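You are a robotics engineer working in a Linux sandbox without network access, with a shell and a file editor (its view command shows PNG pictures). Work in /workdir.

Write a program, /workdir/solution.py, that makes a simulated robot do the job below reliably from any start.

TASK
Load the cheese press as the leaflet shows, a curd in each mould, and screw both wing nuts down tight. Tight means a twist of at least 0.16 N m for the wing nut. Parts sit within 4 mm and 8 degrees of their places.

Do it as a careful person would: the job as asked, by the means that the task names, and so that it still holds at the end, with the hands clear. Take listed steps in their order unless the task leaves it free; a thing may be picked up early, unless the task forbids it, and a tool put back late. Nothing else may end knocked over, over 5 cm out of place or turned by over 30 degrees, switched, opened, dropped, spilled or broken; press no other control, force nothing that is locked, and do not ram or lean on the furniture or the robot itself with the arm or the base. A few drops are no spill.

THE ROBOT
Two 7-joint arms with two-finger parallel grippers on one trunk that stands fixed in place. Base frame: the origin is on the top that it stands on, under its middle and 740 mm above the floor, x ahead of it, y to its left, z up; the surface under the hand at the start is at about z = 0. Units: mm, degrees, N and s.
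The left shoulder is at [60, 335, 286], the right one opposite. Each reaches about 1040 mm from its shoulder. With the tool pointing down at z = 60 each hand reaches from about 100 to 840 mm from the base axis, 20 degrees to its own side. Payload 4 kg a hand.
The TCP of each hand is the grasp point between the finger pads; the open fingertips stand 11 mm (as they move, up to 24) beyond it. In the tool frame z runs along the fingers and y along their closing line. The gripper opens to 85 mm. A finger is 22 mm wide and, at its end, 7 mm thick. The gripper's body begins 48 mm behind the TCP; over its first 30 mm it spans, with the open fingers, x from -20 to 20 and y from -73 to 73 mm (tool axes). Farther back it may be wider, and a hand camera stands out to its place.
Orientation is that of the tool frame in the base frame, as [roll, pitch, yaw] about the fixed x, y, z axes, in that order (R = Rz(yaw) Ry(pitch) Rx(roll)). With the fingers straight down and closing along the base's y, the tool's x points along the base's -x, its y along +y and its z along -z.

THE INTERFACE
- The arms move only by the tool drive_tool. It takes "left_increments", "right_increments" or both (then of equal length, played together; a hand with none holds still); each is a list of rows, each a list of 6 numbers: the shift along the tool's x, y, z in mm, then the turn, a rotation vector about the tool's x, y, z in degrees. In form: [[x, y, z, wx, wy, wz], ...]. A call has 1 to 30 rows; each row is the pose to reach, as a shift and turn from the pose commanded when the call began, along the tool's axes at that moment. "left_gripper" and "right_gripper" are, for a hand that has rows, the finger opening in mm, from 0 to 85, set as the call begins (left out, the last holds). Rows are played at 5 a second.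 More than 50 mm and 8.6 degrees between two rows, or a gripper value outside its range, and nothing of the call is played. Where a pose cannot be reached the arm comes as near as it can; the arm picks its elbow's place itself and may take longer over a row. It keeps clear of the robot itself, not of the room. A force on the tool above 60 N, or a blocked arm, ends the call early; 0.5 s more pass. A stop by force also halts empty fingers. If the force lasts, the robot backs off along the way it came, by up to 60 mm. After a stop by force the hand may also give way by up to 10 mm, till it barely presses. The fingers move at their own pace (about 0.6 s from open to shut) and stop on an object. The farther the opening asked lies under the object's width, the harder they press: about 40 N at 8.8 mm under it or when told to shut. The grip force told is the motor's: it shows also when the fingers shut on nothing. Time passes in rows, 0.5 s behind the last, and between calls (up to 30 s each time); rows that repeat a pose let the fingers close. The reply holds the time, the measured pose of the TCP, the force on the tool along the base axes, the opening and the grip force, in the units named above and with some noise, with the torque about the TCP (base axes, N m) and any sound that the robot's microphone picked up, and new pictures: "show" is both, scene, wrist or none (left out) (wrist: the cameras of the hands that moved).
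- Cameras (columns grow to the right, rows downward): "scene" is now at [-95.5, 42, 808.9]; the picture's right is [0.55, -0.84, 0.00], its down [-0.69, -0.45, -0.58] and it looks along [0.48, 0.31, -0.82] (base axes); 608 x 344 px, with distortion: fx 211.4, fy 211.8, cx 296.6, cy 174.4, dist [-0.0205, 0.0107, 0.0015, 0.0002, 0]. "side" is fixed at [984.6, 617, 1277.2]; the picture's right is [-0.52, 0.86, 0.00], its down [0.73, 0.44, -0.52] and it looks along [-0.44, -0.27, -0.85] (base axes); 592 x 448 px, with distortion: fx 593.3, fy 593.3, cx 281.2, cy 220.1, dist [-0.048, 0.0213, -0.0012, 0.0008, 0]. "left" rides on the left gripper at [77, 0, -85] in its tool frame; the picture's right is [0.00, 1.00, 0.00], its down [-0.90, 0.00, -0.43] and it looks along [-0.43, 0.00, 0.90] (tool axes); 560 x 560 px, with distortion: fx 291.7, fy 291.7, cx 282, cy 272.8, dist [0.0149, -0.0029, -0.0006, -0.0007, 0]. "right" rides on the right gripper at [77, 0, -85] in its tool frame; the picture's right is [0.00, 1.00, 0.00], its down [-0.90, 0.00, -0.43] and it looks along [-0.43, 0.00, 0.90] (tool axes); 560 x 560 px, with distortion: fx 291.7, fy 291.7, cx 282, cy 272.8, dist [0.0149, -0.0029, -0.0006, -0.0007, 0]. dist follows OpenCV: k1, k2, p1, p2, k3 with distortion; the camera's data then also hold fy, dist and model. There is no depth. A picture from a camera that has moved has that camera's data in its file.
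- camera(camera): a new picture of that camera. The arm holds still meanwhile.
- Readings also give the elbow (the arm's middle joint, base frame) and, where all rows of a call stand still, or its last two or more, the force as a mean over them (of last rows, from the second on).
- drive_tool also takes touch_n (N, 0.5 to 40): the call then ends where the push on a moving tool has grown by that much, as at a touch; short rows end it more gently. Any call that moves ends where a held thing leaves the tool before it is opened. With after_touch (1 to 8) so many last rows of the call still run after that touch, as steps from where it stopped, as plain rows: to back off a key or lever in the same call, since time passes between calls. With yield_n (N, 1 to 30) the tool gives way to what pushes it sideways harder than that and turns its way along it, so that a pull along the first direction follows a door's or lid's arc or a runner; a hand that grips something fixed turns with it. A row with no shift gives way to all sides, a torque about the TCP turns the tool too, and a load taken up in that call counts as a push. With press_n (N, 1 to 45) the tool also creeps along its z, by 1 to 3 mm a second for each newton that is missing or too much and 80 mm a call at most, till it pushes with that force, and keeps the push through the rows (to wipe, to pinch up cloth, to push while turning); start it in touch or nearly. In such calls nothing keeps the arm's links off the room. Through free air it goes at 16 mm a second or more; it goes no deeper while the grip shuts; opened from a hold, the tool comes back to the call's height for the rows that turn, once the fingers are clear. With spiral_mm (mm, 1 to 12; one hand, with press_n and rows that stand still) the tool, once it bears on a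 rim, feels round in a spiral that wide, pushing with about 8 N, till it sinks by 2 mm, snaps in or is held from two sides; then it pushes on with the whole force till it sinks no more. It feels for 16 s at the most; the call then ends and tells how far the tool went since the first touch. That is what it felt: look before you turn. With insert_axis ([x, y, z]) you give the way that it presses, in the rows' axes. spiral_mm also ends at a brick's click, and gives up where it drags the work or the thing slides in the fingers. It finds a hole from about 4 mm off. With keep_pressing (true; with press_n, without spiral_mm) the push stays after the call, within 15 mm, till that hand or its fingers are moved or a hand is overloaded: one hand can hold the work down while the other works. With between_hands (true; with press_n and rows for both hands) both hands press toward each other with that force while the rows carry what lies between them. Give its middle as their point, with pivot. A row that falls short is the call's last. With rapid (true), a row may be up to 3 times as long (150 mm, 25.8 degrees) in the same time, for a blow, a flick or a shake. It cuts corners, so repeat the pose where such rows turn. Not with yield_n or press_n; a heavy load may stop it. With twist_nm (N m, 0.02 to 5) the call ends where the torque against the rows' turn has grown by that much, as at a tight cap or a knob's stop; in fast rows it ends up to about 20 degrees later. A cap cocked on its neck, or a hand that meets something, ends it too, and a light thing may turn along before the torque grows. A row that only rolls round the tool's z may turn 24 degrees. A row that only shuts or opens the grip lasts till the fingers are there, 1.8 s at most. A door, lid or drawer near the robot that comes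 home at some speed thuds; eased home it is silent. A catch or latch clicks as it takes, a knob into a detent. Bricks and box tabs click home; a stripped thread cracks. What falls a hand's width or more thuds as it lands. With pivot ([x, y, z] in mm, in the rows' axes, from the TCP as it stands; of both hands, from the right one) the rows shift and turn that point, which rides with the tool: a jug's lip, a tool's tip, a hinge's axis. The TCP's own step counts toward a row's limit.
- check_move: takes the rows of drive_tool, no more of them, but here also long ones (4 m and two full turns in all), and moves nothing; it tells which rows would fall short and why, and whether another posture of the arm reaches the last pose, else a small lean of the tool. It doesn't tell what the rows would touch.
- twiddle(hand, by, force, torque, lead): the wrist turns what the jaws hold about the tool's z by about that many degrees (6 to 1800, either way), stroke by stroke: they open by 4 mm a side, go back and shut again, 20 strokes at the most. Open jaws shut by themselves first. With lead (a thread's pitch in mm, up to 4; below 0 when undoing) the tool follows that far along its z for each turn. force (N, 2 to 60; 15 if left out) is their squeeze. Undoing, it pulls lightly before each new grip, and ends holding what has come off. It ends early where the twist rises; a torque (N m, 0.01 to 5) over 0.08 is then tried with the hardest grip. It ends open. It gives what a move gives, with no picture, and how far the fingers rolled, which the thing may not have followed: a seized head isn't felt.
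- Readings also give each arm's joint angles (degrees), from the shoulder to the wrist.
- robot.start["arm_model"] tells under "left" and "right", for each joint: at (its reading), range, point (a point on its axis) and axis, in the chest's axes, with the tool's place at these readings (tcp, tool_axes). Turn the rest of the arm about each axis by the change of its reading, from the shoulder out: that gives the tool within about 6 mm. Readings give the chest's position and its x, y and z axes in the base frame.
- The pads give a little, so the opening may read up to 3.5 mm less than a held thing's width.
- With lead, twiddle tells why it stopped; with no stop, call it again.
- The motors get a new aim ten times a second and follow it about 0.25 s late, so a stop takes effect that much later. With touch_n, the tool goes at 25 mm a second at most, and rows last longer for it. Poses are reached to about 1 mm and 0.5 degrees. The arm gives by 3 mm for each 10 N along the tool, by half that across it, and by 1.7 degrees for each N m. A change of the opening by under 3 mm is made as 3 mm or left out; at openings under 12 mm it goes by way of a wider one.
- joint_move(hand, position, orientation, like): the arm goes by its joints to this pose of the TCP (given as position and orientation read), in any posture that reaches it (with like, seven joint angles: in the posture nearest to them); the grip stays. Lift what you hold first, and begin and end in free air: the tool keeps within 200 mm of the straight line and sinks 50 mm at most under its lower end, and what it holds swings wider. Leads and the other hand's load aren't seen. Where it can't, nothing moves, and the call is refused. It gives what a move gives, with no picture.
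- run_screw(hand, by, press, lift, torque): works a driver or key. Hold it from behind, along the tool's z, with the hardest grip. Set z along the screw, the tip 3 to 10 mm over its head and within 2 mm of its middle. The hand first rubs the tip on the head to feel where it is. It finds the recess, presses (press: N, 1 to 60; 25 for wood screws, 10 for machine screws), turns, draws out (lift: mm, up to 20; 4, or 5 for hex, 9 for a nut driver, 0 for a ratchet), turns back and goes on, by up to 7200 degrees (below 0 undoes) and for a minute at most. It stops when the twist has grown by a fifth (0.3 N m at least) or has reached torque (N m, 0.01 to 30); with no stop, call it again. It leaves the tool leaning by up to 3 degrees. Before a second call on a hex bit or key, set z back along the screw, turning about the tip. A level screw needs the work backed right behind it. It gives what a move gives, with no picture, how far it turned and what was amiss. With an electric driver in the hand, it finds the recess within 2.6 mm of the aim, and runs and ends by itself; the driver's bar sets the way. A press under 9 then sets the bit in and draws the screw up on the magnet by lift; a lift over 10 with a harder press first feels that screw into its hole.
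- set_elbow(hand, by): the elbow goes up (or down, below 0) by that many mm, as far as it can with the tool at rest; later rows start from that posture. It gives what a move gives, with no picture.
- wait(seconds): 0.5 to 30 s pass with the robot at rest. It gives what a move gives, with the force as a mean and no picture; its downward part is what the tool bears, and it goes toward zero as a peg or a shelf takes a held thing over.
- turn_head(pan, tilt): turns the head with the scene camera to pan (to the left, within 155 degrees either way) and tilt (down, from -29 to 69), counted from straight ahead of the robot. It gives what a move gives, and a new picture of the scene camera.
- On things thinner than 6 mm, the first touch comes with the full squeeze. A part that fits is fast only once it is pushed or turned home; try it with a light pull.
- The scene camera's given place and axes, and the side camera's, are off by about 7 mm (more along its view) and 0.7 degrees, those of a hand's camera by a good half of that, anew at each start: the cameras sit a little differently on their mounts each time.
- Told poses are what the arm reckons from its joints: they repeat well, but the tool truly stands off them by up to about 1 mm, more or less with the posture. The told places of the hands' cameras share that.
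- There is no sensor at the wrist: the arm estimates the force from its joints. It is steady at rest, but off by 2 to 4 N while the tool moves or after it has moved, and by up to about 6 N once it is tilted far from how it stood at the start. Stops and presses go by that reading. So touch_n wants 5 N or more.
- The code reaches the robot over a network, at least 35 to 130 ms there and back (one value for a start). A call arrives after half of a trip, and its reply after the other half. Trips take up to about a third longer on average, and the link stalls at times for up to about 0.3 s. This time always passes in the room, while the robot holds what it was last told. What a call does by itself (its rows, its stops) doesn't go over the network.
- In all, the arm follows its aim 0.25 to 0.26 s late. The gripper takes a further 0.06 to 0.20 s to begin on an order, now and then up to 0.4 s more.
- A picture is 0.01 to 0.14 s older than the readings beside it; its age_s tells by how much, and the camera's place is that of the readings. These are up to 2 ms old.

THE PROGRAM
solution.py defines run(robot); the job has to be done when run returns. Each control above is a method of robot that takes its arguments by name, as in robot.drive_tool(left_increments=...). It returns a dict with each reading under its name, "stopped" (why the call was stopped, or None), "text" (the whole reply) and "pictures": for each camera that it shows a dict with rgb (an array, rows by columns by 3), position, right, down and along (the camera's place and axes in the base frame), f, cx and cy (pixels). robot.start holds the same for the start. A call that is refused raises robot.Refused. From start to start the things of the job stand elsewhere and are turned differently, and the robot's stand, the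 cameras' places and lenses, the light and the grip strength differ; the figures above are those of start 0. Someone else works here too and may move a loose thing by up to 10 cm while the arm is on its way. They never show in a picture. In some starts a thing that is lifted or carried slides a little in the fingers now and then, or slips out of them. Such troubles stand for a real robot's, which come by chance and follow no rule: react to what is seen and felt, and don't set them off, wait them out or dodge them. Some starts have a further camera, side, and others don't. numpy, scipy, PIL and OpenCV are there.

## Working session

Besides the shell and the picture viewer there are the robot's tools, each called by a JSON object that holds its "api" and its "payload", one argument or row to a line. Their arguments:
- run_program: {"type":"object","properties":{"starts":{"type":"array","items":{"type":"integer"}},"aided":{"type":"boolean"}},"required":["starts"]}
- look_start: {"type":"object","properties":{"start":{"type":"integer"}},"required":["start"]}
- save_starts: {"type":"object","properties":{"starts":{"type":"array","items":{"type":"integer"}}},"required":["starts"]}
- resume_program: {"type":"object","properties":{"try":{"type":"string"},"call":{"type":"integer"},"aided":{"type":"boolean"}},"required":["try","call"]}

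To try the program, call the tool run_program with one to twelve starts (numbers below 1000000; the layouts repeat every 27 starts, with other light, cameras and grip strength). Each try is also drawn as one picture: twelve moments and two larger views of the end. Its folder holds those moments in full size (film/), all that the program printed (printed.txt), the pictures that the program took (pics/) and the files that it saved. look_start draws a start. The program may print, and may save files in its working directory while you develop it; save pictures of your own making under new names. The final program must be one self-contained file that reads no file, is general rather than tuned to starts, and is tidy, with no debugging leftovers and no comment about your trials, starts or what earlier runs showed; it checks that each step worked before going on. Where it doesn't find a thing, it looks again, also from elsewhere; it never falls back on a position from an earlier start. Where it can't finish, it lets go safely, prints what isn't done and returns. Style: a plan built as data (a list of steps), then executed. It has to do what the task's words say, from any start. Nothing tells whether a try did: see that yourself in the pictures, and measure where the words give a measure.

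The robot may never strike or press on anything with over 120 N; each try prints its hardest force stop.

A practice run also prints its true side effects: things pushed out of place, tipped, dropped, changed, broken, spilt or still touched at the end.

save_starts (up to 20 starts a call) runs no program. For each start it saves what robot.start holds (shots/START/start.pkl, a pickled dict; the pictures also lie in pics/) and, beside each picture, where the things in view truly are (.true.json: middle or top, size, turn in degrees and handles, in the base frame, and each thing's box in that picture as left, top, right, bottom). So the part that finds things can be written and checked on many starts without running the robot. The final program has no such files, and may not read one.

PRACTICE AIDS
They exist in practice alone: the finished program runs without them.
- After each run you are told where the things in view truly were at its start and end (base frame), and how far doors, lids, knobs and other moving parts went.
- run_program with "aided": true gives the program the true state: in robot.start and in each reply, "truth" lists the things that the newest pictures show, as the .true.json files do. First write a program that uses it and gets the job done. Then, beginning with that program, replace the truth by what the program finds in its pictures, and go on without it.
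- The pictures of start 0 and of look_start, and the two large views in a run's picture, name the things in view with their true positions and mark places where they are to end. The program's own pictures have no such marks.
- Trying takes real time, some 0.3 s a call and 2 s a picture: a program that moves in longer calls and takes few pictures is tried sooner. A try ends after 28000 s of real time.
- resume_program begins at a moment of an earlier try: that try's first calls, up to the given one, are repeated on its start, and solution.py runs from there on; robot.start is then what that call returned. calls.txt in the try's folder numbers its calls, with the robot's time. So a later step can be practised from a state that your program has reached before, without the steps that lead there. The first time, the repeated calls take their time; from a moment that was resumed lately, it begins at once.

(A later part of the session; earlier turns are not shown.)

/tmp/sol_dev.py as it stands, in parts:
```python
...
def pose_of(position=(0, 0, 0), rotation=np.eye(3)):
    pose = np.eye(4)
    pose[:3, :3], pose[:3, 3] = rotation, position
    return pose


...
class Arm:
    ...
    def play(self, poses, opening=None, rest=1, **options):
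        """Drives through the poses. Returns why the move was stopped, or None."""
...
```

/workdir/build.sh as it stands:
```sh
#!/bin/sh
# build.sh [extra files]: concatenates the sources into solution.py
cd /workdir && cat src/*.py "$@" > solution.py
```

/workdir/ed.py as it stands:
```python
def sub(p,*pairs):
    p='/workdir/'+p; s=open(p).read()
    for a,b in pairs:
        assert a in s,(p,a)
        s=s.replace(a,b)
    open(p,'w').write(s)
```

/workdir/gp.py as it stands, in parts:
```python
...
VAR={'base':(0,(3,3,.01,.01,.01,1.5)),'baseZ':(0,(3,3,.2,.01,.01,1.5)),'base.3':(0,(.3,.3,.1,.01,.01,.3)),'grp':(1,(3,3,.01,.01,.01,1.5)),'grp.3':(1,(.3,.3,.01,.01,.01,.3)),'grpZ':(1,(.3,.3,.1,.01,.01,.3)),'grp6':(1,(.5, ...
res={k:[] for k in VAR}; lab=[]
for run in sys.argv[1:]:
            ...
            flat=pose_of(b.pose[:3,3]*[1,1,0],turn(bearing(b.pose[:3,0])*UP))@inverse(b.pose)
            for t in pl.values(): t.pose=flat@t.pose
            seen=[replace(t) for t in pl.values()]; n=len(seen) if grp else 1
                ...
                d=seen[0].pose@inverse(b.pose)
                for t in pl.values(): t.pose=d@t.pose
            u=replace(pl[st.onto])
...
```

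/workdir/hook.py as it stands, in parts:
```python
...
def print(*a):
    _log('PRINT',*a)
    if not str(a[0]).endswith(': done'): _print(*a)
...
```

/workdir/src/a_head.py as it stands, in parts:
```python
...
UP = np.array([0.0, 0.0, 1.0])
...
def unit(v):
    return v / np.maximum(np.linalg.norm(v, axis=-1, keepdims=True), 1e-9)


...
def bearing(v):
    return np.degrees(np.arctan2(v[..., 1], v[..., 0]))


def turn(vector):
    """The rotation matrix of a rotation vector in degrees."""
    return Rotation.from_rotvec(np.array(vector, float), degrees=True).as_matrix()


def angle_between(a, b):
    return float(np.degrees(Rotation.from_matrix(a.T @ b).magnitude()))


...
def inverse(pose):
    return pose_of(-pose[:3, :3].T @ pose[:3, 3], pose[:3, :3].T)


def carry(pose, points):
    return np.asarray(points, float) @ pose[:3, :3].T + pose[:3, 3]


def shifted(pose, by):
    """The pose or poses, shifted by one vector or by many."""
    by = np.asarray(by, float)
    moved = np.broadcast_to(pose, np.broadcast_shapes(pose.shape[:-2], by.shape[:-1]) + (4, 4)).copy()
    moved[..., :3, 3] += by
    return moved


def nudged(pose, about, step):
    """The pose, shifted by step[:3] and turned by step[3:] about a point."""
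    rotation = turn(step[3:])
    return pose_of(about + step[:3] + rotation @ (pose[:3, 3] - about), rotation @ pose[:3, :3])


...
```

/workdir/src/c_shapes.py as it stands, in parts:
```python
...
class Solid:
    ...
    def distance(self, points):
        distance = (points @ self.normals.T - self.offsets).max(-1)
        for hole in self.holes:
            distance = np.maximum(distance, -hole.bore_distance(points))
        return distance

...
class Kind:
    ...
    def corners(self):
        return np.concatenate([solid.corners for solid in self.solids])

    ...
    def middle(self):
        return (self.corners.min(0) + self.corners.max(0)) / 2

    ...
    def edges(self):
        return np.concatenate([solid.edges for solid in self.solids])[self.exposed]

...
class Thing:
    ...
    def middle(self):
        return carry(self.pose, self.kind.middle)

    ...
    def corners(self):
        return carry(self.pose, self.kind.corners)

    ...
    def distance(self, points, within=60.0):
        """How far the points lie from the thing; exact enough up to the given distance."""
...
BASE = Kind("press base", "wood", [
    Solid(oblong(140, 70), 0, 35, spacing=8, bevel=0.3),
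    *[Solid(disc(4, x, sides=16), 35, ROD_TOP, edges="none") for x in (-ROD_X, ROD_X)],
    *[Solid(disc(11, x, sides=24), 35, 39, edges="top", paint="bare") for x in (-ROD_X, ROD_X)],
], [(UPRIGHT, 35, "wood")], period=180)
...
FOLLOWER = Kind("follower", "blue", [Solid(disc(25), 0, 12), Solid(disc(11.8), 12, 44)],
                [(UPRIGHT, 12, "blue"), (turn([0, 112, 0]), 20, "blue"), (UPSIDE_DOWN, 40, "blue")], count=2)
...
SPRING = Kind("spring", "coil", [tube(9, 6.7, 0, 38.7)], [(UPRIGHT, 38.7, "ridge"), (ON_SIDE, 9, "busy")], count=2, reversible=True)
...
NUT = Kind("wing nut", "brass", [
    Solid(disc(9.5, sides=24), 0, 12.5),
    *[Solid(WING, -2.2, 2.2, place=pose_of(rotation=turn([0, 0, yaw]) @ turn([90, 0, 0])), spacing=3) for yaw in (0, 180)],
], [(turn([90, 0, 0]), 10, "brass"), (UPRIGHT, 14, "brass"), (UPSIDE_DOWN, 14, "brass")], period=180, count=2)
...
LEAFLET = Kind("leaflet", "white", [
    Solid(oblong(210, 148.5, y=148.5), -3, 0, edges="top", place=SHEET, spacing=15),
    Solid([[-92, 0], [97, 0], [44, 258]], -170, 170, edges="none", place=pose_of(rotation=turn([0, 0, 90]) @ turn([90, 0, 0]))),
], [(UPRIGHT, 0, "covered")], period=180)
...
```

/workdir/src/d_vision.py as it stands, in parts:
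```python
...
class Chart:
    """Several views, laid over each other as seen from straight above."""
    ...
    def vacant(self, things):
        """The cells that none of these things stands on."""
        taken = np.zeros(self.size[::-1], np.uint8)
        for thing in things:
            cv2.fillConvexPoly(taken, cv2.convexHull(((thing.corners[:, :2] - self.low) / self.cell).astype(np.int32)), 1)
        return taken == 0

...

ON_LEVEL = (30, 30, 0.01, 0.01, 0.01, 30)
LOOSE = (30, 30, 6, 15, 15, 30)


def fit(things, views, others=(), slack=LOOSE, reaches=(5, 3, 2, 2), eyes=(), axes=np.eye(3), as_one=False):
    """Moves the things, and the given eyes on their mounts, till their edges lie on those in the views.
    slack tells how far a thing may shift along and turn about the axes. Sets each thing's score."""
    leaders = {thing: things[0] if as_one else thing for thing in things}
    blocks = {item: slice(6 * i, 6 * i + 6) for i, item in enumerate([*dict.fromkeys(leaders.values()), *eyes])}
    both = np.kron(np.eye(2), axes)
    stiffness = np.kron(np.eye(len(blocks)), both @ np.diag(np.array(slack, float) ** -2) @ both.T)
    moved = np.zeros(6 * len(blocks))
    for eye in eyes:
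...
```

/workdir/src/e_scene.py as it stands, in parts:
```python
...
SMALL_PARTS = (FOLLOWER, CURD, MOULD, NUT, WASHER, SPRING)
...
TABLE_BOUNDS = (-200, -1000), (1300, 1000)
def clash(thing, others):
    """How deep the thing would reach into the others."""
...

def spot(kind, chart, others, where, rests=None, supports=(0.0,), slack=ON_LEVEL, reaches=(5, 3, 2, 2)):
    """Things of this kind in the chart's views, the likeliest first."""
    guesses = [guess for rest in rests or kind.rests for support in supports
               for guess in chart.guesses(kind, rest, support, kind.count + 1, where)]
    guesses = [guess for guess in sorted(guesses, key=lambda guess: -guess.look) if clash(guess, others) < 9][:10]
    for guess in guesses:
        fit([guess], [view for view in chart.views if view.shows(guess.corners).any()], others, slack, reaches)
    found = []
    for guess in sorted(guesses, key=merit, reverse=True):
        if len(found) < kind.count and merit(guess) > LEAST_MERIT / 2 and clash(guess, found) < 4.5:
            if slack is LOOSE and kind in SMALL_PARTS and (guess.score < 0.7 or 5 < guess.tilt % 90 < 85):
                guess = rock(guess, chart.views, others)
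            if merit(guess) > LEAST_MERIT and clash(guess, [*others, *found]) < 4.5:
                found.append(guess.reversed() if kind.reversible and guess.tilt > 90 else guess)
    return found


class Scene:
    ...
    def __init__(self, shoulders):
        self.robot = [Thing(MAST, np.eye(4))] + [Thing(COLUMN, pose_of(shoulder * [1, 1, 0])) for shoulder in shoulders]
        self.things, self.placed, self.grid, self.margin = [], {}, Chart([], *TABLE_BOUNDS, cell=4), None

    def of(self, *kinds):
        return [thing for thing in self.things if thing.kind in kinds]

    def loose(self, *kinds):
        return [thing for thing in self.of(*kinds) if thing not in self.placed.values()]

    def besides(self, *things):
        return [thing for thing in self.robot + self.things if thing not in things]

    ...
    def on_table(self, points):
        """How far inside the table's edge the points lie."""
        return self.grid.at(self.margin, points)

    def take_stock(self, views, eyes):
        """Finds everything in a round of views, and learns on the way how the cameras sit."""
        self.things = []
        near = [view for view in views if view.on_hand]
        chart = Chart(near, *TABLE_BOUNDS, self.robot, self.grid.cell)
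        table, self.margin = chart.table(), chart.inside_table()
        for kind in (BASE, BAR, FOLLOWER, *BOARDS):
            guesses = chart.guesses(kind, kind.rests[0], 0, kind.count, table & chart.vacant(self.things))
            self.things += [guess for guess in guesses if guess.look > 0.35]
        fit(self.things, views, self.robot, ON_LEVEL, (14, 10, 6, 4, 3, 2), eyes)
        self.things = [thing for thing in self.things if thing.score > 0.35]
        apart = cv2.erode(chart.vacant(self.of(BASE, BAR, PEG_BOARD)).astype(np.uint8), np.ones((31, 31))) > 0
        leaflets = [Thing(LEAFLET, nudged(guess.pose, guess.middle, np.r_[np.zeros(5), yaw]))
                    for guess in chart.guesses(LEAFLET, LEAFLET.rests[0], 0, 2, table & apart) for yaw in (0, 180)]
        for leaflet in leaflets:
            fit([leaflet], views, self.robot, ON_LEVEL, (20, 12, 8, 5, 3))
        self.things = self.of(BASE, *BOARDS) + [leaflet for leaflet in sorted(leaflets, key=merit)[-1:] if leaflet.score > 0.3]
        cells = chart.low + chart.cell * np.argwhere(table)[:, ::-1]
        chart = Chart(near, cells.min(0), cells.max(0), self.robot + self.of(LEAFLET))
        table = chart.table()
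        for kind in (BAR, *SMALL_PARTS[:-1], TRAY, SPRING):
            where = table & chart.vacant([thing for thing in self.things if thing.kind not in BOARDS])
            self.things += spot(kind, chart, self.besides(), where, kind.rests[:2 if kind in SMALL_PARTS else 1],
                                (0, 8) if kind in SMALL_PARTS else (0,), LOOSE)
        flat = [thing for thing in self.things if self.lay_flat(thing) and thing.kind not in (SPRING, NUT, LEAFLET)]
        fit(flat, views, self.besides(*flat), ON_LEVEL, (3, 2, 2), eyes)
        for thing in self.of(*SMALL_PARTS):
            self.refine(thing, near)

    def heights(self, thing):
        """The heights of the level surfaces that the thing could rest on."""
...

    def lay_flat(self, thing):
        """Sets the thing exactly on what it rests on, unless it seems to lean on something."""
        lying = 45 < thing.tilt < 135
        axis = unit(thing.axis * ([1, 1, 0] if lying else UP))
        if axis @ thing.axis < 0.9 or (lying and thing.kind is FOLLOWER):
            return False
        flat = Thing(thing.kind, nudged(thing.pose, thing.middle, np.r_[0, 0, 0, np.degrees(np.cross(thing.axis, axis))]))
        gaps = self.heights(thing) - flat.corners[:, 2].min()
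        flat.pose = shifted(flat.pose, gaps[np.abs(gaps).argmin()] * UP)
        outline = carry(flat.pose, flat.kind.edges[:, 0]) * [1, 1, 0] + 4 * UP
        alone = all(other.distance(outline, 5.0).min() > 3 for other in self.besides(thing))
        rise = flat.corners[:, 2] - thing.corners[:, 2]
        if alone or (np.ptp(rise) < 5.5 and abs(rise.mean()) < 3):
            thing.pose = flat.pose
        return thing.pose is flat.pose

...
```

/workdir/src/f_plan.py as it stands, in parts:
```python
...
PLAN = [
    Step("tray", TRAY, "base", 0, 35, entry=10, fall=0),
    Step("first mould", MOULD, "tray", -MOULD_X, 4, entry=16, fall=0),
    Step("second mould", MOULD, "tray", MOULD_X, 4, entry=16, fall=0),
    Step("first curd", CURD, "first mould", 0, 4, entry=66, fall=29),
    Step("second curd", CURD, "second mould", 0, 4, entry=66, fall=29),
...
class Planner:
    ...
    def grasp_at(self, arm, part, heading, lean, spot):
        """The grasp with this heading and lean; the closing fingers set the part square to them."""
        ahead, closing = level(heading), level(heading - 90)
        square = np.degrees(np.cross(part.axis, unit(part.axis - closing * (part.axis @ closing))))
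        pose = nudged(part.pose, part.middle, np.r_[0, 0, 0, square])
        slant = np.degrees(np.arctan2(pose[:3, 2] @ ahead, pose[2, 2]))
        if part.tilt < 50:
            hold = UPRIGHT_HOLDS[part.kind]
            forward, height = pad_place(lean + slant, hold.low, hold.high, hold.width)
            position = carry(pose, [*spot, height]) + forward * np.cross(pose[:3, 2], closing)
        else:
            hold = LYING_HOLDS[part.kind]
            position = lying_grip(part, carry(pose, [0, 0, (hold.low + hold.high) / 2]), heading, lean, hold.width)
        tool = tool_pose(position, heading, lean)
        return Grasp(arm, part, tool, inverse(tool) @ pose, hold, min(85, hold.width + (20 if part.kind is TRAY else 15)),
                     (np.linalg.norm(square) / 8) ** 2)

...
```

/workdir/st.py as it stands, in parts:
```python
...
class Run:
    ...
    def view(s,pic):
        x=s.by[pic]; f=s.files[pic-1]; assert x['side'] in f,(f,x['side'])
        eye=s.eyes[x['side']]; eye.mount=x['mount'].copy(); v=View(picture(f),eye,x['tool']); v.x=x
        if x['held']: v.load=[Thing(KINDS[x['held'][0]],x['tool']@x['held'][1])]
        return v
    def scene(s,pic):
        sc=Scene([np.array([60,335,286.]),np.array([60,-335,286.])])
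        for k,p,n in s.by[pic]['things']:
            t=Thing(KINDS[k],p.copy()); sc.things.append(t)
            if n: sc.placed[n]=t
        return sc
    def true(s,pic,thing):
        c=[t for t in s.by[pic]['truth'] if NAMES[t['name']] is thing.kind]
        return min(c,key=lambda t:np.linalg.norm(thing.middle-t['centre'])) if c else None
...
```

```bash
cd /workdir && python - <<'E'
s=open('gp.py').read()
s=s.replace("res={k:[] for k in VAR}","def on(p):\n    u,_,v=np.linalg.svd(p[:3,:3]); return pose_of(p[:3,3],u@v)\nres={k:[] for k in VAR}")
s=s.replace("t.pose=flat@t.pose","t.pose=on(flat@t.pose)").replace("t.pose=d@t.pose","t.pose=on(d@t.pose)")
open('gp.py','w').write(s)
E
cat dev.py | head -30; ./build.sh hook.py; time python gp.py 022_start39 022_start40 022_start41 022_start4 022_start7 2>/dev/null
```

```text
import glob,json,sys,time,types,numpy as np,cv2
np.set_printoptions(suppress=True,precision=2,linewidth=200)
src=''.join(open(f).read() for f in sorted(glob.glob('/workdir/src/*.py')))
open('/tmp/sol_dev.py','w').write(src); sys.path.insert(0,'/tmp')
from sol_dev import *
import sol_dev as S
from cam import hcat,vcat
NAMES={'cheese follower':FOLLOWER,'cheese mould':MOULD,'cheese press base':BASE,'coil spring':SPRING,'fresh curd':CURD,'leaflet':LEAFLET,'pressing bar':BAR,'thick washer':WASHER,'whey tray':TRAY,'wing nut':NUT,'slate board':SLATE,'peg board':PEG_BOARD}
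def picture(f):
    d=json.load(open(f.replace('.png','.json'))); d['rgb']=cv2.imread(f)[...,::-1]; return d
def new_eyes(): return {'left':Eye(3,.4),'right':Eye(3,.4),'scene':Eye(7,.7)}
def load(run,eyes=None,first=1,last=10**6):
    eyes=eyes or new_eyes(); V=[]
    for f in sorted(glob.glob(f'{run}/pics/*.png'),key=lambda f:int(f.split('/')[-1].split('_')[0])):
        n,c=f.split('/')[-1][:-4].split('_')
        if first<=int(n)<=last and c in eyes:
            v=View(picture(f),eyes[c],np.eye(4) if c!='scene' else None); v.file=f; v.cam=c; v.n=int(n); V.append(v)
    return eyes,V
def truth(run):
    out=[]
    for t in json.load(open(run+'/survey.json'))['truth']:
        k=NAMES[t['name']]; R=turn([90,0,0]) if k is NUT else ON_SIDE if t['tilt']==90 else UPRIGHT
        th=Thing(k,k.resting(R,*t['centre'][:2],t['yaw'],t['foot_top_z'][0])); th.t=t; out.append(th)
    return out
def draw(view,things,scale=1,col=(0,255,0),reach=None):
    im=cv2.resize(view.rgb[...,::-1].copy(),None,fx=scale,fy=scale,interpolation=cv2.INTER_CUBIC)
    for t in things:
        tr=trace(t,view,[o for o in things if o is not t],reach or 2)
        if tr is None: continue
        for (u,v),o,s in zip(view.project(tr[0])[0],tr[2],tr[3]):
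base mean [-0.03  0.11  0.84 -0.  ] sd [0.91 1.56 0.12 0.  ] max [2.49 8.1  0.92 0.  ] minscore 0.12
baseZ mean [-0.01  0.11  0.85 -0.07] sd [0.87 1.56 0.12 0.13] max [2.49 8.11 0.92 0.34] minscore 0.12
base.3 mean [ 0.1   0.36  0.79 -0.02] sd [1.37 2.12 0.21 0.04] max [8.07 8.1  0.92 0.11] minscore 0.04
grp mean [-0.09  0.06  0.83 -0.  ] sd [1.07 1.64 0.14 0.  ] max [5.79 8.1  0.93 0.  ] minscore 0.25
grp.3 mean [-0.02  0.17  0.82 -0.  ] sd [1.23 1.92 0.16 0.  ] max [7.47 8.01 0.93 0.  ] minscore 0.27
grpZ mean [-0.03  0.18  0.82 -0.03] sd [1.23 1.95 0.16 0.06] max [7.52 8.02 0.93 0.18] minscore 0.27
grp6 mean [-0.08  0.07  0.83 -0.06] sd [1.07 1.66 0.14 0.11] max [5.91 8.11 0.93 0.35] minscore 0.25
('39', 'second mould', 0) [2.2, 1.8, 0.1, 0.1, 0.1, 0.1, 0.1] 0.84
('40', 'second mould', -12) [2.0, 1.7, 0.8, 0.1, 0.1, 0.1, 0.1] 0.8
('40', 'second curd', -12) [-2.5, -2.5, -2.5, -2.3, -2.3, -2.3, -2.4] 0.89
('40', 'second follower', 24) [2.2, 2.2, 1.6, 0.7, 0.7, 0.8, 0.9] 0.9
('40', 'first spring', 0) [0.7, 0.7, 0.6, 0.7, 0.4, 0.4, 0.6] 0.27
('40', 'second spring', 0) [-2.3, -2.3, -2.4, -2.7, -2.6, -2.6, -2.7] 0.3
('40', 'first washer', 0) [1.2, 1.1, 8.1, 5.8, 7.5, 7.5, 5.9] 0.39
('40', 'second washer', 0) [-1.2, -1.2, 0.6, -1.5, -0.6, -0.6, -1.3] 0.27
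('40', 'first wing nut', 0) [-0.8, -0.7, -2.2, -2.9, -2.9, -3.0, -2.7] 0.34
('40', 'second wing nut', 0) [-0.5, -0.5, 4.9, 0.3, 2.6, 2.5, 0.4] 0.38
real	0m54.366s
user	0m54.052s
sys	0m1.048s
```

```bash
cd /workdir && awk '/===== bar/,/===== first washer/' runs/022_start40/log.txt | cut -c1-220 | head -60; grep -A12 "===== second curd" runs/022_start40/log.txt | cut -c1-220 | head -30
```

```text
[659 p135 841s] ===== bar
[659 p135 841s] plan left [ 273.2 -132.5   10. ] tilt 0 hl [-88.2   0. ] final hl [-87.2   0. ] 0.62
[669 p136 864s]  refine pressing bar 0.81 [-0.3 -0.3  0. ] tilt 0.00 err [-0.1 -0.8  0. ] ttilt 0 dyaw -0.2
[671 p137 865s]  refine pressing bar 0.76 [0.1 0.1 0. ] tilt 0.00 err [-0.1 -0.6  0. ] ttilt 0 dyaw -0.2
[674 p137 869s]  lower 0.00 F [0.1, -1.4, 0.2]
[677 p138 872s]  picked w 36.00 F 34.80 strain 22.80
[682 p139 880s]  hold 0.78 d [0. 0. 0.] rot [0. 0. 0.] w 36.00 err [-0.4  1.5 -1.9] ttilt 6 dyaw -0.5
[682 p139 880s]  press base 0.83 d [-0.5  0.2] err [-0.3 -0.6  0. ] ttilt 0 dyaw -0.3
[684 p140 881s]  hold 0.79 d [0. 0. 0.] rot [0. 0. 0.] w 36.00 err [-0.5  1.6 -2. ] ttilt 6 dyaw -0.5
[684 p140 881s]  press base 0.82 d [ 0.2 -0.1] err [-0.1 -0.6  0. ] ttilt 0 dyaw -0.3
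[689 p140 887s]   stop stopped in row 8 (left hand): the force on the tool changed by as much z [218.3, 349.5]
[690 p140 888s]   stop stopped in row 2 (left hand): the force on the tool changed by as much z [218.3, 349.5]
[690 p140 888s]  lower 50.58 F [1.3, 0.9, 0.1]
[693 p141 891s]  hold 0.85 d [0. 0. 0.] rot [0. 0. 0.] w 36.00 err [-0.2  1.3 -1.9] ttilt 6 dyaw -0.3
[693 p141 891s]  press base 0.43 d [5.8 0.3] err [5.6 2.7 0. ] ttilt 0 dyaw 0.1
[698 p141 897s]   stop stopped in row 6 (left hand): the force on the tool changed by as much z [228.2, 349.5]
[699 p141 898s]   stop stopped in row 2 (left hand): the force on the tool changed by as much z [234.8, 349.5]
[699 p141 898s]  lower 67.08 F [0.6, 2.5, -2.4]
[702 p142 900s]  hold 0.81 d [0. 0. 0.] rot [0. 0. 0.] w 36.00 err [-0.2  1.7 -2.3] ttilt 7 dyaw 0.3
[702 p142 900s]  press base 0.87 d [ 2.1 -1.6] err [-0.2 -0.9  0. ] ttilt 0 dyaw 0.4
[707 p142 908s]   stop stopped in row 15 (left hand): the force on the tool changed by as muc z [192.4, 349.5]
[708 p142 909s]   stop stopped in row 3 (left hand): the force on the tool changed by as much z [193.7, 349.5]
[708 p142 909s]  lower 25.98 F [0.3, 3.3, -0.6]
[711 p143 912s]  hold 0.84 d [0. 0. 0.] rot [0. 0. 0.] w 36.00 err [ 0.1  0.2 -2.7] ttilt 4 dyaw 0.4
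[711 p143 912s]  press base 0.81 d [ 0.2 -0.1] err [-0.1 -1.   0. ] ttilt 0 dyaw 0.4
[716 p143 919s]  lower 0.00 F [-1.0, 0.7, 1.3]
[717 p144 919s]  hold 0.84 d [0. 0. 0.] rot [0. 0. 0.] w 36.00 err [ 0.2 -0.1 -2.5] ttilt 2 dyaw 0.3
[720 p145 924s]  verify 0.84 [-0.2 -0.   0. ] err [-0.3 -1.  -0. ] ttilt 0 dyaw 0.3
[720 p145 924s] PRINT bar: done
[720 p145 924s] ===== first spring
[720 p145 924s] plan right [454.7  68.   20. ] tilt 0 hl [81.6  0. ] final hl [93.  0.] 0.16
[729 p146 969s]  refine spring 0.83 [0.7 1.2 0. ] tilt 0.00 err [ 0.4  0.2 -0. ] ttilt 0
[731 p147 971s]  refine spring 0.76 [-0.2  0.3 -0. ] tilt 0.00 err [ 0.2  0.5 -0. ] ttilt 0
[736 p147 976s]  lower 0.00 F [-1.3, -2.8, -1.3]
[742 p148 1023s]  picked w 18.50 F 34.50 strain 8.70
[746 p149 1076s]  hold 0.67 d [0. 0. 0.] rot [0. 0. 0.] w 17.50 err [-0.7  0.2 -0. ] ttilt 0
[746 p149 1076s]  press base 0.89 d [ 0.  -0.2] err [-0.  -1.2  0. ] ttilt 0 dyaw 0.3
[748 p150 1112s]  hold 0.66 d [0. 0. 0.] rot [0. 0. 0.] w 17.50 err [-0.6 -0.   0.3] ttilt 0
[748 p150 1112s]  press base 0.88 d [ 0.3 -0.3] err [ 0.2 -1.5  0. ] ttilt 0 dyaw 0.4
[753 p150 1120s]  lower 0.00 F [0.8, -1.6, -1.3]
[754 p151 1120s]  hold 0.55 d [0. 0. 0.] rot [0. 0. 0.] w 17.50 err [-0.1  0.5 -0.1] ttilt 0
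[757 p152 1124s]  verify 0.84 [ 0.7  0.1 -0. ] err [0.6 0.7 0. ] ttilt 0
[757 p152 1124s] PRINT first spring: done
[757 p152 1124s] ===== second spring
[757 p152 1124s] plan left [452.1 123.7  20. ] tilt 0 hl [51.9  0. ] final hl [71.4 -0. ] 0.27
[766 p153 1142s]  refine spring 0.81 [1.1 1.2 0. ] tilt 0.00 err [ 1.1 -0.1  0. ] ttilt 0
[768 p154 1144s]  refine spring 0.81 [-0.1  0.4 -0. ] tilt 0.00 err [ 1.   0.3 -0. ] ttilt 0
[773 p154 1149s]  lower 0.00 F [0.5, 0.2, -1.0]
[776 p155 1152s]  picked w 18.80 F 36.80 strain 2.50
[780 p156 1157s]  hold 0.76 d [0. 0. 0.] rot [0. 0. 0.] w 18.80 err [-0.2  0.2 -0. ] ttilt 1
[780 p156 1157s]  press base 0.93 d [0.3 0.4] err [ 0.5 -1.1  0. ] ttilt 0 dyaw 0.6
[782 p157 1158s]  hold 0.75 d [0. 0. 0.] rot [0. 0. 0.] w 18.80 err [0.3 1.2 0.4] ttilt 1
[782 p157 1158s]  press base 0.93 d [ 0.  -0.2] err [ 0.6 -1.3  0. ] ttilt 0 dyaw 0.6
[787 p157 1165s]  lower 0.00 F [0.4, 3.0, 0.4]
[788 p158 1165s]  hold 0.38 d [0. 0. 0.] rot [0. 0. 0.] w 18.80 err [ 0.2  0.6 -0.4] ttilt 0
[791 p159 1168s]  verify 0.75 [ 0.5 -0.1  0. ] err [ 1.1  0.5 -0.1] ttilt 0
[791 p159 1168s] PRINT second spring: done
[791 p159 1168s] ===== first washer
[497 p107 679s] ===== second curd
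[497 p107 679s] plan left [358.8 402.6  27. ] tilt 0 hl [-48.3 -12. ] final hl [-86.1 -12. ] 0.44
[502 p108 684s]  refine curd 0.84 [-0.4  0.1 -0. ] tilt 0.00 err [-0.5 -0.3 -0. ] ttilt 0
[504 p109 686s]  refine curd 0.69 [ 0.2 -0.3  0. ] tilt 0.00 err [-0.4 -0.6 -0. ] ttilt 0
[509 p109 691s]  lower 0.00 F [-0.7, -0.4, -0.3]
[515 p110 696s]  picked w 42.50 F 2.80 strain 8.30
[519 p111 701s]  hold 0.41 d [0. 0. 0.] rot [0. 0. 0.] w 42.50 err [-0.2 -1.1  0.4] ttilt 0
[519 p111 701s]  press base 0.00 d [-1.1 -1. ] err [-0.5 -2.   0. ] ttilt 0 dyaw -0.3 second mould 0.40 d [-1.4  1.3] err [ 0.5  2.9 -2. ] ttilt 5
[521 p112 703s]  hold 0.41 d [0. 0. 0.] rot [0. 0. 0.] w 42.50 err [ 0.5 -1.  -0. ] ttilt 0
[521 p112 703s]  press base 0.00 d [0.1 0.3] err [-0.4 -1.7  0. ] ttilt 0 dyaw -0.3 second mould 0.56 d [0.2 1.5] err [ 0.7  4.4 -2. ] ttilt 5
[526 p112 708s]  lower 0.00 F [-1.1, -0.3, -0.8]
[527 p113 708s]  hold 0.29 d [0. 0. 0.] rot [0. 0. 0.] w 42.50 err [-0.4 -0.6 -0.3] ttilt 1
[530 p114 712s]  verify 0.68 [-0.1 -4.6 -0. ] err [-0.4 -1.2 -0. ] ttilt 0
```

```bash
cd /workdir; for r in runs/02[0-2]_*; do [ -f $r/log.txt ] && awk -v r=$r '/=====/{s=$5" "$6} / verify /{ if (s ~ /spring|washer/) print r, s, $0}' $r/log.txt | sed 's/\[[0-9]* p[0-9]* [0-9]*s\]//' | cut -c6-140; done; python ih.py 2>/dev/null | tail -9; grep END runs/02*/log.txt
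```

```text
020_start10 first spring   verify 0.40 [ 0.   0.2 -0. ] err [  9.1 -10.8  -0. ] ttilt 1
020_start10 second spring   verify 0.80 [ 1.4 -0.9 -0. ] err [ 0.2 -1.1 -0. ] ttilt 0
020_start10 first washer   verify 0.66 [ 0.3 -0.5 -0. ] err [ 1.3 -0.4  1. ] ttilt 12
020_start10 second washer   verify 0.86 [-1.5  0.1  0. ] err [ 0.9 -0.1  0. ] ttilt 0
020_start2 first spring   verify 0.77 [ 1.  -0.9  0. ] err [-0.   0.8 -0. ] ttilt 0
020_start2 second spring   verify 0.82 [0.2 1.  0. ] err [ 1.  -0.7 -0. ] ttilt 0
020_start2 first washer   verify 0.81 [0.6 0.6 0. ] err [ 0.1 -0.4 -0. ] ttilt 0
020_start2 second washer   verify 0.88 [-0.1 -0.5  0. ] err [ 1.  -0.1 -0. ] ttilt 0
021_start1 first spring   verify 0.78 [ 0.4 -0.8 -0. ] err [ 2.2 -1.5  0. ] ttilt 0
021_start1 second spring   verify 0.81 [ 0.  -0.7 -0. ] err [ 1.6 -0.  -0. ] ttilt 0
021_start1 first washer   verify 0.82 [ 0.5 -0.3  0. ] err [ 0.  -0.3  0. ] ttilt 0
021_start1 second washer   verify 0.83 [-1.9 -0.9  0. ] err [ 0.3 -0.4 -0. ] ttilt 0
021_start3 first spring   verify 0.76 [ 1.4  0.5 -0. ] err [0.1 1.8 0. ] ttilt 0
021_start3 second spring   verify 0.77 [-0.7 -0.  -0. ] err [-0.2 -0.6 -0. ] ttilt 0
021_start3 first washer   verify 0.87 [0.6 0.4 0. ] err [-1.2 -0.2  0. ] ttilt 0
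021_start3 second washer   verify 0.87 [0.4 1.  0. ] err [-0.3  0.6 -0. ] ttilt 0
021_start4 first spring   verify 0.83 [ 0.   0.3 -0. ] err [-0.2 -0.2 -0. ] ttilt 0
021_start4 second spring   verify 0.74 [-0.4  0.3 -0. ] err [-0.  -0.4 -0. ] ttilt 0
021_start4 first washer   verify 0.81 [0.2 0.5 0. ] err [ 0.4 -0.5 -0. ] ttilt 0
021_start4 second washer   verify 0.89 [-0.4 -0.6  0. ] err [-0.5 -0.7 -0. ] ttilt 0
021_start7 first spring   verify 0.21 [-1.3  0.7  0. ] err [ -1.4   1.3 124. ] ttilt 0
021_start7 second spring   verify 0.32 [-1.2 -0.4  0. ] err [ -1.   -0.3 124. ] ttilt 0
021_start7 first washer   verify 0.06 [-0.3 -0.5 -0. ] err [  1.1  -1.6 124. ] ttilt 0
021_start7 second washer   verify 0.35 [-0.9  0.1 -0. ] err [ -0.5  -0.  124. ] ttilt 0
022_start39 first spring   verify 0.76 [ 0.6 -0.1  0. ] err [ 0.5 -0.3 -0. ] ttilt 0
022_start39 second spring   verify 0.74 [ 1.  0. -0.] err [ 0.2  1.6 -0. ] ttilt 0
022_start39 first washer   verify 0.83 [ 0.1 -0.1  0. ] err [-0.3  0.4 -0. ] ttilt 0
022_start39 second washer   verify 0.79 [0.5 0.4 0. ] err [ 0.   0.3 -0. ] ttilt 0
022_start4 first spring   verify 0.77 [-0.5 -0.2 -0. ] err [-1.2 -0.2  0. ] ttilt 0
022_start4 second spring   verify 0.76 [ 0.1 -0.1 -0. ] err [ 0.1 -1.1 -0. ] ttilt 0
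022_start4 first washer   verify 0.86 [-0.3  1.2  0. ] err [0.3 0.4 0. ] ttilt 0
022_start4 second washer   verify 0.87 [ 0.3 -0.5  0. ] err [-0.7  0.1 -0. ] ttilt 0
022_start40 first spring   verify 0.84 [ 0.7  0.1 -0. ] err [0.6 0.7 0. ] ttilt 0
022_start40 second spring   verify 0.75 [ 0.5 -0.1  0. ] err [ 1.1  0.5 -0.1] ttilt 0
022_start40 first washer   verify 0.83 [0.3 0.8 0. ] err [-0.   0.3  0. ] ttilt 0
022_start40 second washer   verify 0.86 [ 0.4 -0.3  0. ] err [ 1.1 -0.2 -0.1] ttilt 0
022_start41 first spring   verify 0.81 [-0.   0.2 -0. ] err [ 0.6  0.1 -0. ] ttilt 0
022_start41 second spring   verify 0.68 [ 0.8 -0.2 -0. ] err [ 0.2 -0.2  0. ] ttilt 0
022_start41 first washer   verify 0.82 [-0.3 -0.7  0. ] err [-0.5  0.3 -0. ] ttilt 0
022_start41 second washer   verify 0.80 [-0.3  0.3  0. ] err [ 0.3 -0.5  0. ] ttilt 0
022_start7 first spring   verify 0.77 [ 0.7 -0.8 -0. ] err [2.  0.2 0. ] ttilt 0
022_start7 second spring   verify 0.81 [ 0.6  0.3 -0. ] err [ 0.7 -0.4 -0. ] ttilt 0
022_start7 first washer   verify 0.84 [ 0.2 -1.   0. ] err [1.4 0.1 0. ] ttilt 0
022_start7 second washer   verify 0.79 [-0.5  0.6  0. ] err [-0.6 -0.2 -0. ] ttilt 0
t7 120 washer true [-0.1 -0.2  0.5] 0 A 0.63 -0.5  B 0.64 -2.1 (0.54) [0. 0. 0.]
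whey tray 21 x prior -0.40+-0.35  fit -0.27+-0.31 dy 0.47+-0.41 zB 1.53+-0.75 scoreA 0.72 min 0.55 second 0.45
mould 27 x prior 0.10+-0.63  fit 0.08+-0.55 dy 0.27+-0.25 zB 0.10+-0.39 scoreA 0.71 min 0.63 second 0.18
curd 26 x prior 0.10+-0.63  fit -0.33+-0.51 dy 0.01+-0.17 zB 1.02+-0.83 scoreA 0.28 min 0.16 second 0.19
follower 30 x prior 0.25+-0.51  fit 0.12+-0.54 dy 0.21+-0.21 zB 0.56+-0.82 scoreA 0.65 min 0.51 second 0.27
pressing bar 9 x prior 0.32+-0.44  fit 0.83+-1.19 dy 0.29+-0.10 zB -0.91+-0.33 scoreA 0.74 min 0.69 second 0.37
spring 30 x prior -0.67+-0.62  fit -0.37+-0.80 dy 0.16+-0.19 zB 0.88+-3.24 scoreA 0.47 min 0.29 second 0.42
washer 28 x prior -0.03+-0.73  fit 0.03+-0.41 dy 0.25+-0.19 zB -0.36+-1.12 scoreA 0.67 min 0.44 second 0.26
wing nut 19 x prior -0.41+-0.64  fit -0.24+-0.45 dy 0.16+-0.14 zB -0.43+-0.86 scoreA 0.56 min 0.44 second 0.30
runs/020_start0/log.txt:[1317 p185 1567s] END cpu 62.45
runs/020_start10/log.txt:[844 p124 1260s] END cpu 51.43
runs/020_start2/log.txt:[901 p132 1450s] END cpu 55.88
runs/021_start1/log.txt:[858 p154 1344s] END cpu 57.52
runs/021_start3/log.txt:[591 p147 831s] END cpu 78.74
runs/021_start4/log.txt:[961 p166 1444s] END cpu 63.69
runs/021_start7/log.txt:[853 p153 1254s] END cpu 48.18
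runs/022_start39/log.txt:[976 p161 1657s] END cpu 1060.03
runs/022_start40/log.txt:[1142 p197 1754s] END cpu 1013.10
```

```bash
cd /workdir && cp -r src src_old22 && python - <<'E'
from ed import sub
sub('src/d_vision.py',
("""ON_LEVEL = (30, 30, 0.01, 0.01, 0.01, 30)
LOOSE = (30, 30, 6, 15, 15, 30)
""","""FIXED = 0.001
LOOSE = (30, 30, 6, 15, 15, 30)


def on_level(shift=30.0, twist=30.0):
    \"\"\"The slack of a thing that stays flat on its support.\"\"\"
    return shift, shift, FIXED, FIXED, FIXED, twist
"""))
sub('src/e_scene.py',
("slack=ON_LEVEL, reaches","slack=LOOSE, reaches"),
("            if slack is LOOSE and kind in SMALL_PARTS and","            if kind in SMALL_PARTS and"),
("(0, 8) if kind in SMALL_PARTS else (0,), LOOSE)","(0, 8) if kind in SMALL_PARTS else (0,))"),
("ON_LEVEL","on_level()"))
s=open('src/e_scene.py').read()
a=s.index("    def lay_flat"); 
s=s[:a]+'''    def flattened(self, thing):
        """The thing as it would rest flat on what is under it."""
        axis = unit(thing.axis * ([1, 1, 0] if 45 < thing.tilt < 135 else UP))
        flat = Thing(thing.kind, nudged(thing.pose, thing.middle, np.r_[0, 0, 0, swing(thing.axis, axis)]))
        gaps = self.heights(thing) - flat.corners[:, 2].min()
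        return Thing(thing.kind, shifted(flat.pose, gaps[np.abs(gaps).argmin()] * UP))

    def lay_flat(self, thing):
        """Sets the thing exactly on what it rests on, unless it seems to lean on something."""
        flat = self.flattened(thing)
        if flat.axis @ thing.axis < 0.9 or (thing.kind is FOLLOWER and 45 < thing.tilt < 135):
            return False
        outline = carry(flat.pose, flat.kind.edges[:, 0]) * [1, 1, 0] + 4 * UP
        alone = all(other.distance(outline, 5.0).min() > 3 for other in self.besides(thing))
        rise = flat.corners[:, 2] - thing.corners[:, 2]
        if alone or (np.ptp(rise) < 5.5 and abs(rise.mean()) < 3):
            thing.pose = flat.pose
        return thing.pose is flat.pose

    def refine(self, thing, views, reaches=(3, 2, 2)):
        """Fits a loose thing to the views, flat or leaning. Returns whether they show it."""
        others, lead = self.besides(thing), 0.2 if self.lay_flat(thing) else 0.04
        flat, leaning = self.flattened(thing), replace(thing)
        roll = 10 if thing.kind is NUT and thing.tilt > 45 else FIXED
        fit([flat], views, others, (30, 30, FIXED, roll, FIXED, 30), reaches, axes=turn(bearing(flat.axis) * UP))
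        fit([leaning], views, others, (30, 30, 1, 4, 4, 30), reaches)
        lowest = leaning.corners[:, 2].min()
        if lowest < 5:
            leaning.pose = shifted(leaning.pose, -lowest * UP)
            fit([leaning], views, others, (30, 30, FIXED, 0.3, 0.3, 30), reaches)
        best = flat if flat.score + lead > leaning.score else leaning
        thing.pose, thing.score = best.pose, best.score
        return thing.score > (0.25 if thing.kind is SPRING else 0.4)

    def fit_press(self, views, support):
        """Fits the press with all that is on it to the views, and then the support alone, which has some play.
        Returns whether the views show the press."""
        groups = []
        for slack, reaches in ((0.3, (5, 3, 2, 2)), (10, (16, 10, 5, 3, 2))):
            groups.append([replace(thing) for thing in self.placed.values()])
            fit(groups[-1], views, self.besides(*self.placed.values()), on_level(slack, slack), reaches, as_one=True)
        still, pushed = ([thing.score for thing in group] for group in groups)
        if max(*still, *pushed) < 0.4:
            return False
        self.relocate(self.placed["base"], groups[int(sum(pushed) > 1.15 * sum(still))][0].pose)
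        if support.kind is not BASE:
            seen = replace(support)
            fit([seen], views, self.besides(support), on_level(0.15, 0.1), (3, 2, 2))
            if seen.score > 0.45:
                support.pose = seen.pose
        return True

    def relocate(self, thing, pose):
        """Notes a new pose of a thing. What is fitted to the press goes along with its base."""
        if thing.kind is BASE:
            if pose[:3, 0] @ thing.pose[:3, 0] < 0:
                pose = pose @ pose_of(rotation=turn(180 * UP))
            for part in self.placed.values():
                if part is not thing:
                    part.pose = pose @ inverse(thing.pose) @ part.pose
        thing.pose = pose

    def search(self, kind, views, around, radius, instead=None):
        """Looks for a thing of this kind that isn't among the known ones, in any way that it may have come to rest.
        A find counts for less where such a thing has been missed before."""
        chart = Chart(views, around[:2] - radius, around[:2] + radius, self.robot + self.of(LEAFLET))
        cells = chart.low + chart.cell * np.stack(np.meshgrid(*map(np.arange, chart.size)), -1)
        where = self.on_table(cells) > 0
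        others = self.besides(instead, *(self.placed.values() if kind is BASE else ()))
        if kind is BASE:
            return max(spot(kind, chart, others, where, None, (0,), on_level(), (14, 8, 5, 3, 2)), key=merit, default=None)
        found = spot(kind, chart, others, where, None, (0, 8), LOOSE, (8, 5, 3, 2))
        on_press = where & ~chart.vacant(self.of(BASE))
        if on_press.any():
            tops = {round(thing.corners[:, 2].max() / 6) * 6 for thing in self.placed.values() if thing.kind is not BASE}
            found += spot(kind, chart, others, on_press, None, (37, *tops), LOOSE, (8, 5, 3, 2))
        for thing in found:
            thing.look *= 0.6 ** sum(clash(thing, [missed]) == np.inf for missed in self.missed)
        return max(found, key=merit, default=None)


'''
s=s.replace("""        self.things, self.placed, self.grid, self.margin = [], {}, Chart([], *TABLE_BOUNDS, cell=4), None
""","""        self.things, self.placed, self.missed = [], {}, []
        self.grid, self.margin = Chart([], *TABLE_BOUNDS, cell=4), None
""")
open('src/e_scene.py','w').write(s)
sub('src/a_head.py',('''def angle_between''','''def swing(a, b):
    """The rotation vector in degrees that takes one unit vector to another."""
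    normal = np.cross(a, b)
    return unit(normal) * np.degrees(np.arctan2(np.linalg.norm(normal), a @ b))


def angle_between'''))
sub('src/f_plan.py',("square = np.degrees(np.cross(part.axis, unit(part.axis - closing * (part.axis @ closing))))","square = swing(part.axis, unit(part.axis - closing * (part.axis @ closing)))"))
E
cat > rf.py <<'E'
from st import *
import collections
out=collections.defaultdict(list)
for run in sys.argv[1:]:
    r=Run(run); S_=[x for x in r.S if x['by'][0]=='pick' and not x['held']]
    for a,b in zip(S_,S_[1:]):
        if b['pic']!=a['pic']+1 or b['call']>a['call']+2: continue
        sc=r.scene(a['pic']); st={s.name:s for s in PLAN}[a['step']]
        th=min(sc.loose(st.kind),key=lambda t:np.linalg.norm(t.middle[:2]-a['tool'][:2,3])); t0=th.tilt
        V=[]
        for x in (a,b):
            V.append(r.view(x['pic'])); sc.refine(th,V[-1:],(8,5,3,2)); sc.refine(th,V)
        t=r.true(b['pic'],th); e=th.middle-t['centre']; tt=min(abs(th.tilt-t['tilt']),abs(180-th.tilt-t['tilt']))
        out[th.kind.name].append([*np.abs(e),tt,th.score])
        if np.abs(e).max()>1.6 or tt>3 or 3<t['tilt']<87: print(run,b['pic'],th.kind.name,e,round(t0),round(th.tilt),t['tilt'],round(th.score,2))
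for k,v in out.items(): print(k,len(v),np.mean(v,0),np.max(v,0),np.min(v,0)[-1].round(2))
E
python rf.py 022_start39 022_start40 022_start41 022_start4 022_start7 2>&1 | grep -v -i warn | tail -30
```

```text
022_start41 117 washer [-0.75 -0.28  0.09] 16 18 18 0.94
022_start4 116 washer [0.21 0.7  0.21] 18 18 19 0.95
022_start7 32 whey tray [-17.11 -54.94   0.  ] 0 0 0 0.46
022_start7 58 curd [ 1.9   0.08 -0.  ] 0 0 0 0.87
022_start7 65 curd [ 2.05  0.48 -0.  ] 0 0 0 0.89
whey tray 13 [1.67 4.53 0.   0.   0.92] [17.11 54.94  0.    0.    0.97] 0.46
mould 11 [0.57 0.65 0.   0.   0.95] [1.16 1.35 0.   0.   0.96] 0.94
curd 12 [0.74 0.58 0.   0.   0.84] [2.05 1.19 0.   0.   0.9 ] 0.78
follower 10 [0.72 0.47 0.   0.   0.8 ] [1.51 1.44 0.   0.   0.88] 0.68
pressing bar 6 [0.36 0.56 0.   0.   0.81] [0.8  0.98 0.   0.   0.84] 0.79
spring 10 [0.75 0.4  0.65 0.   0.85] [1.47 1.   0.65 0.   0.87] 0.83
washer 10 [0.53 0.33 0.03 0.1  0.94] [1.13 0.7  0.21 0.71 0.95] 0.93
wing nut 12 [0.4  0.53 0.28 0.   0.83] [1.08 1.56 0.42 0.01 0.93] 0.73
```

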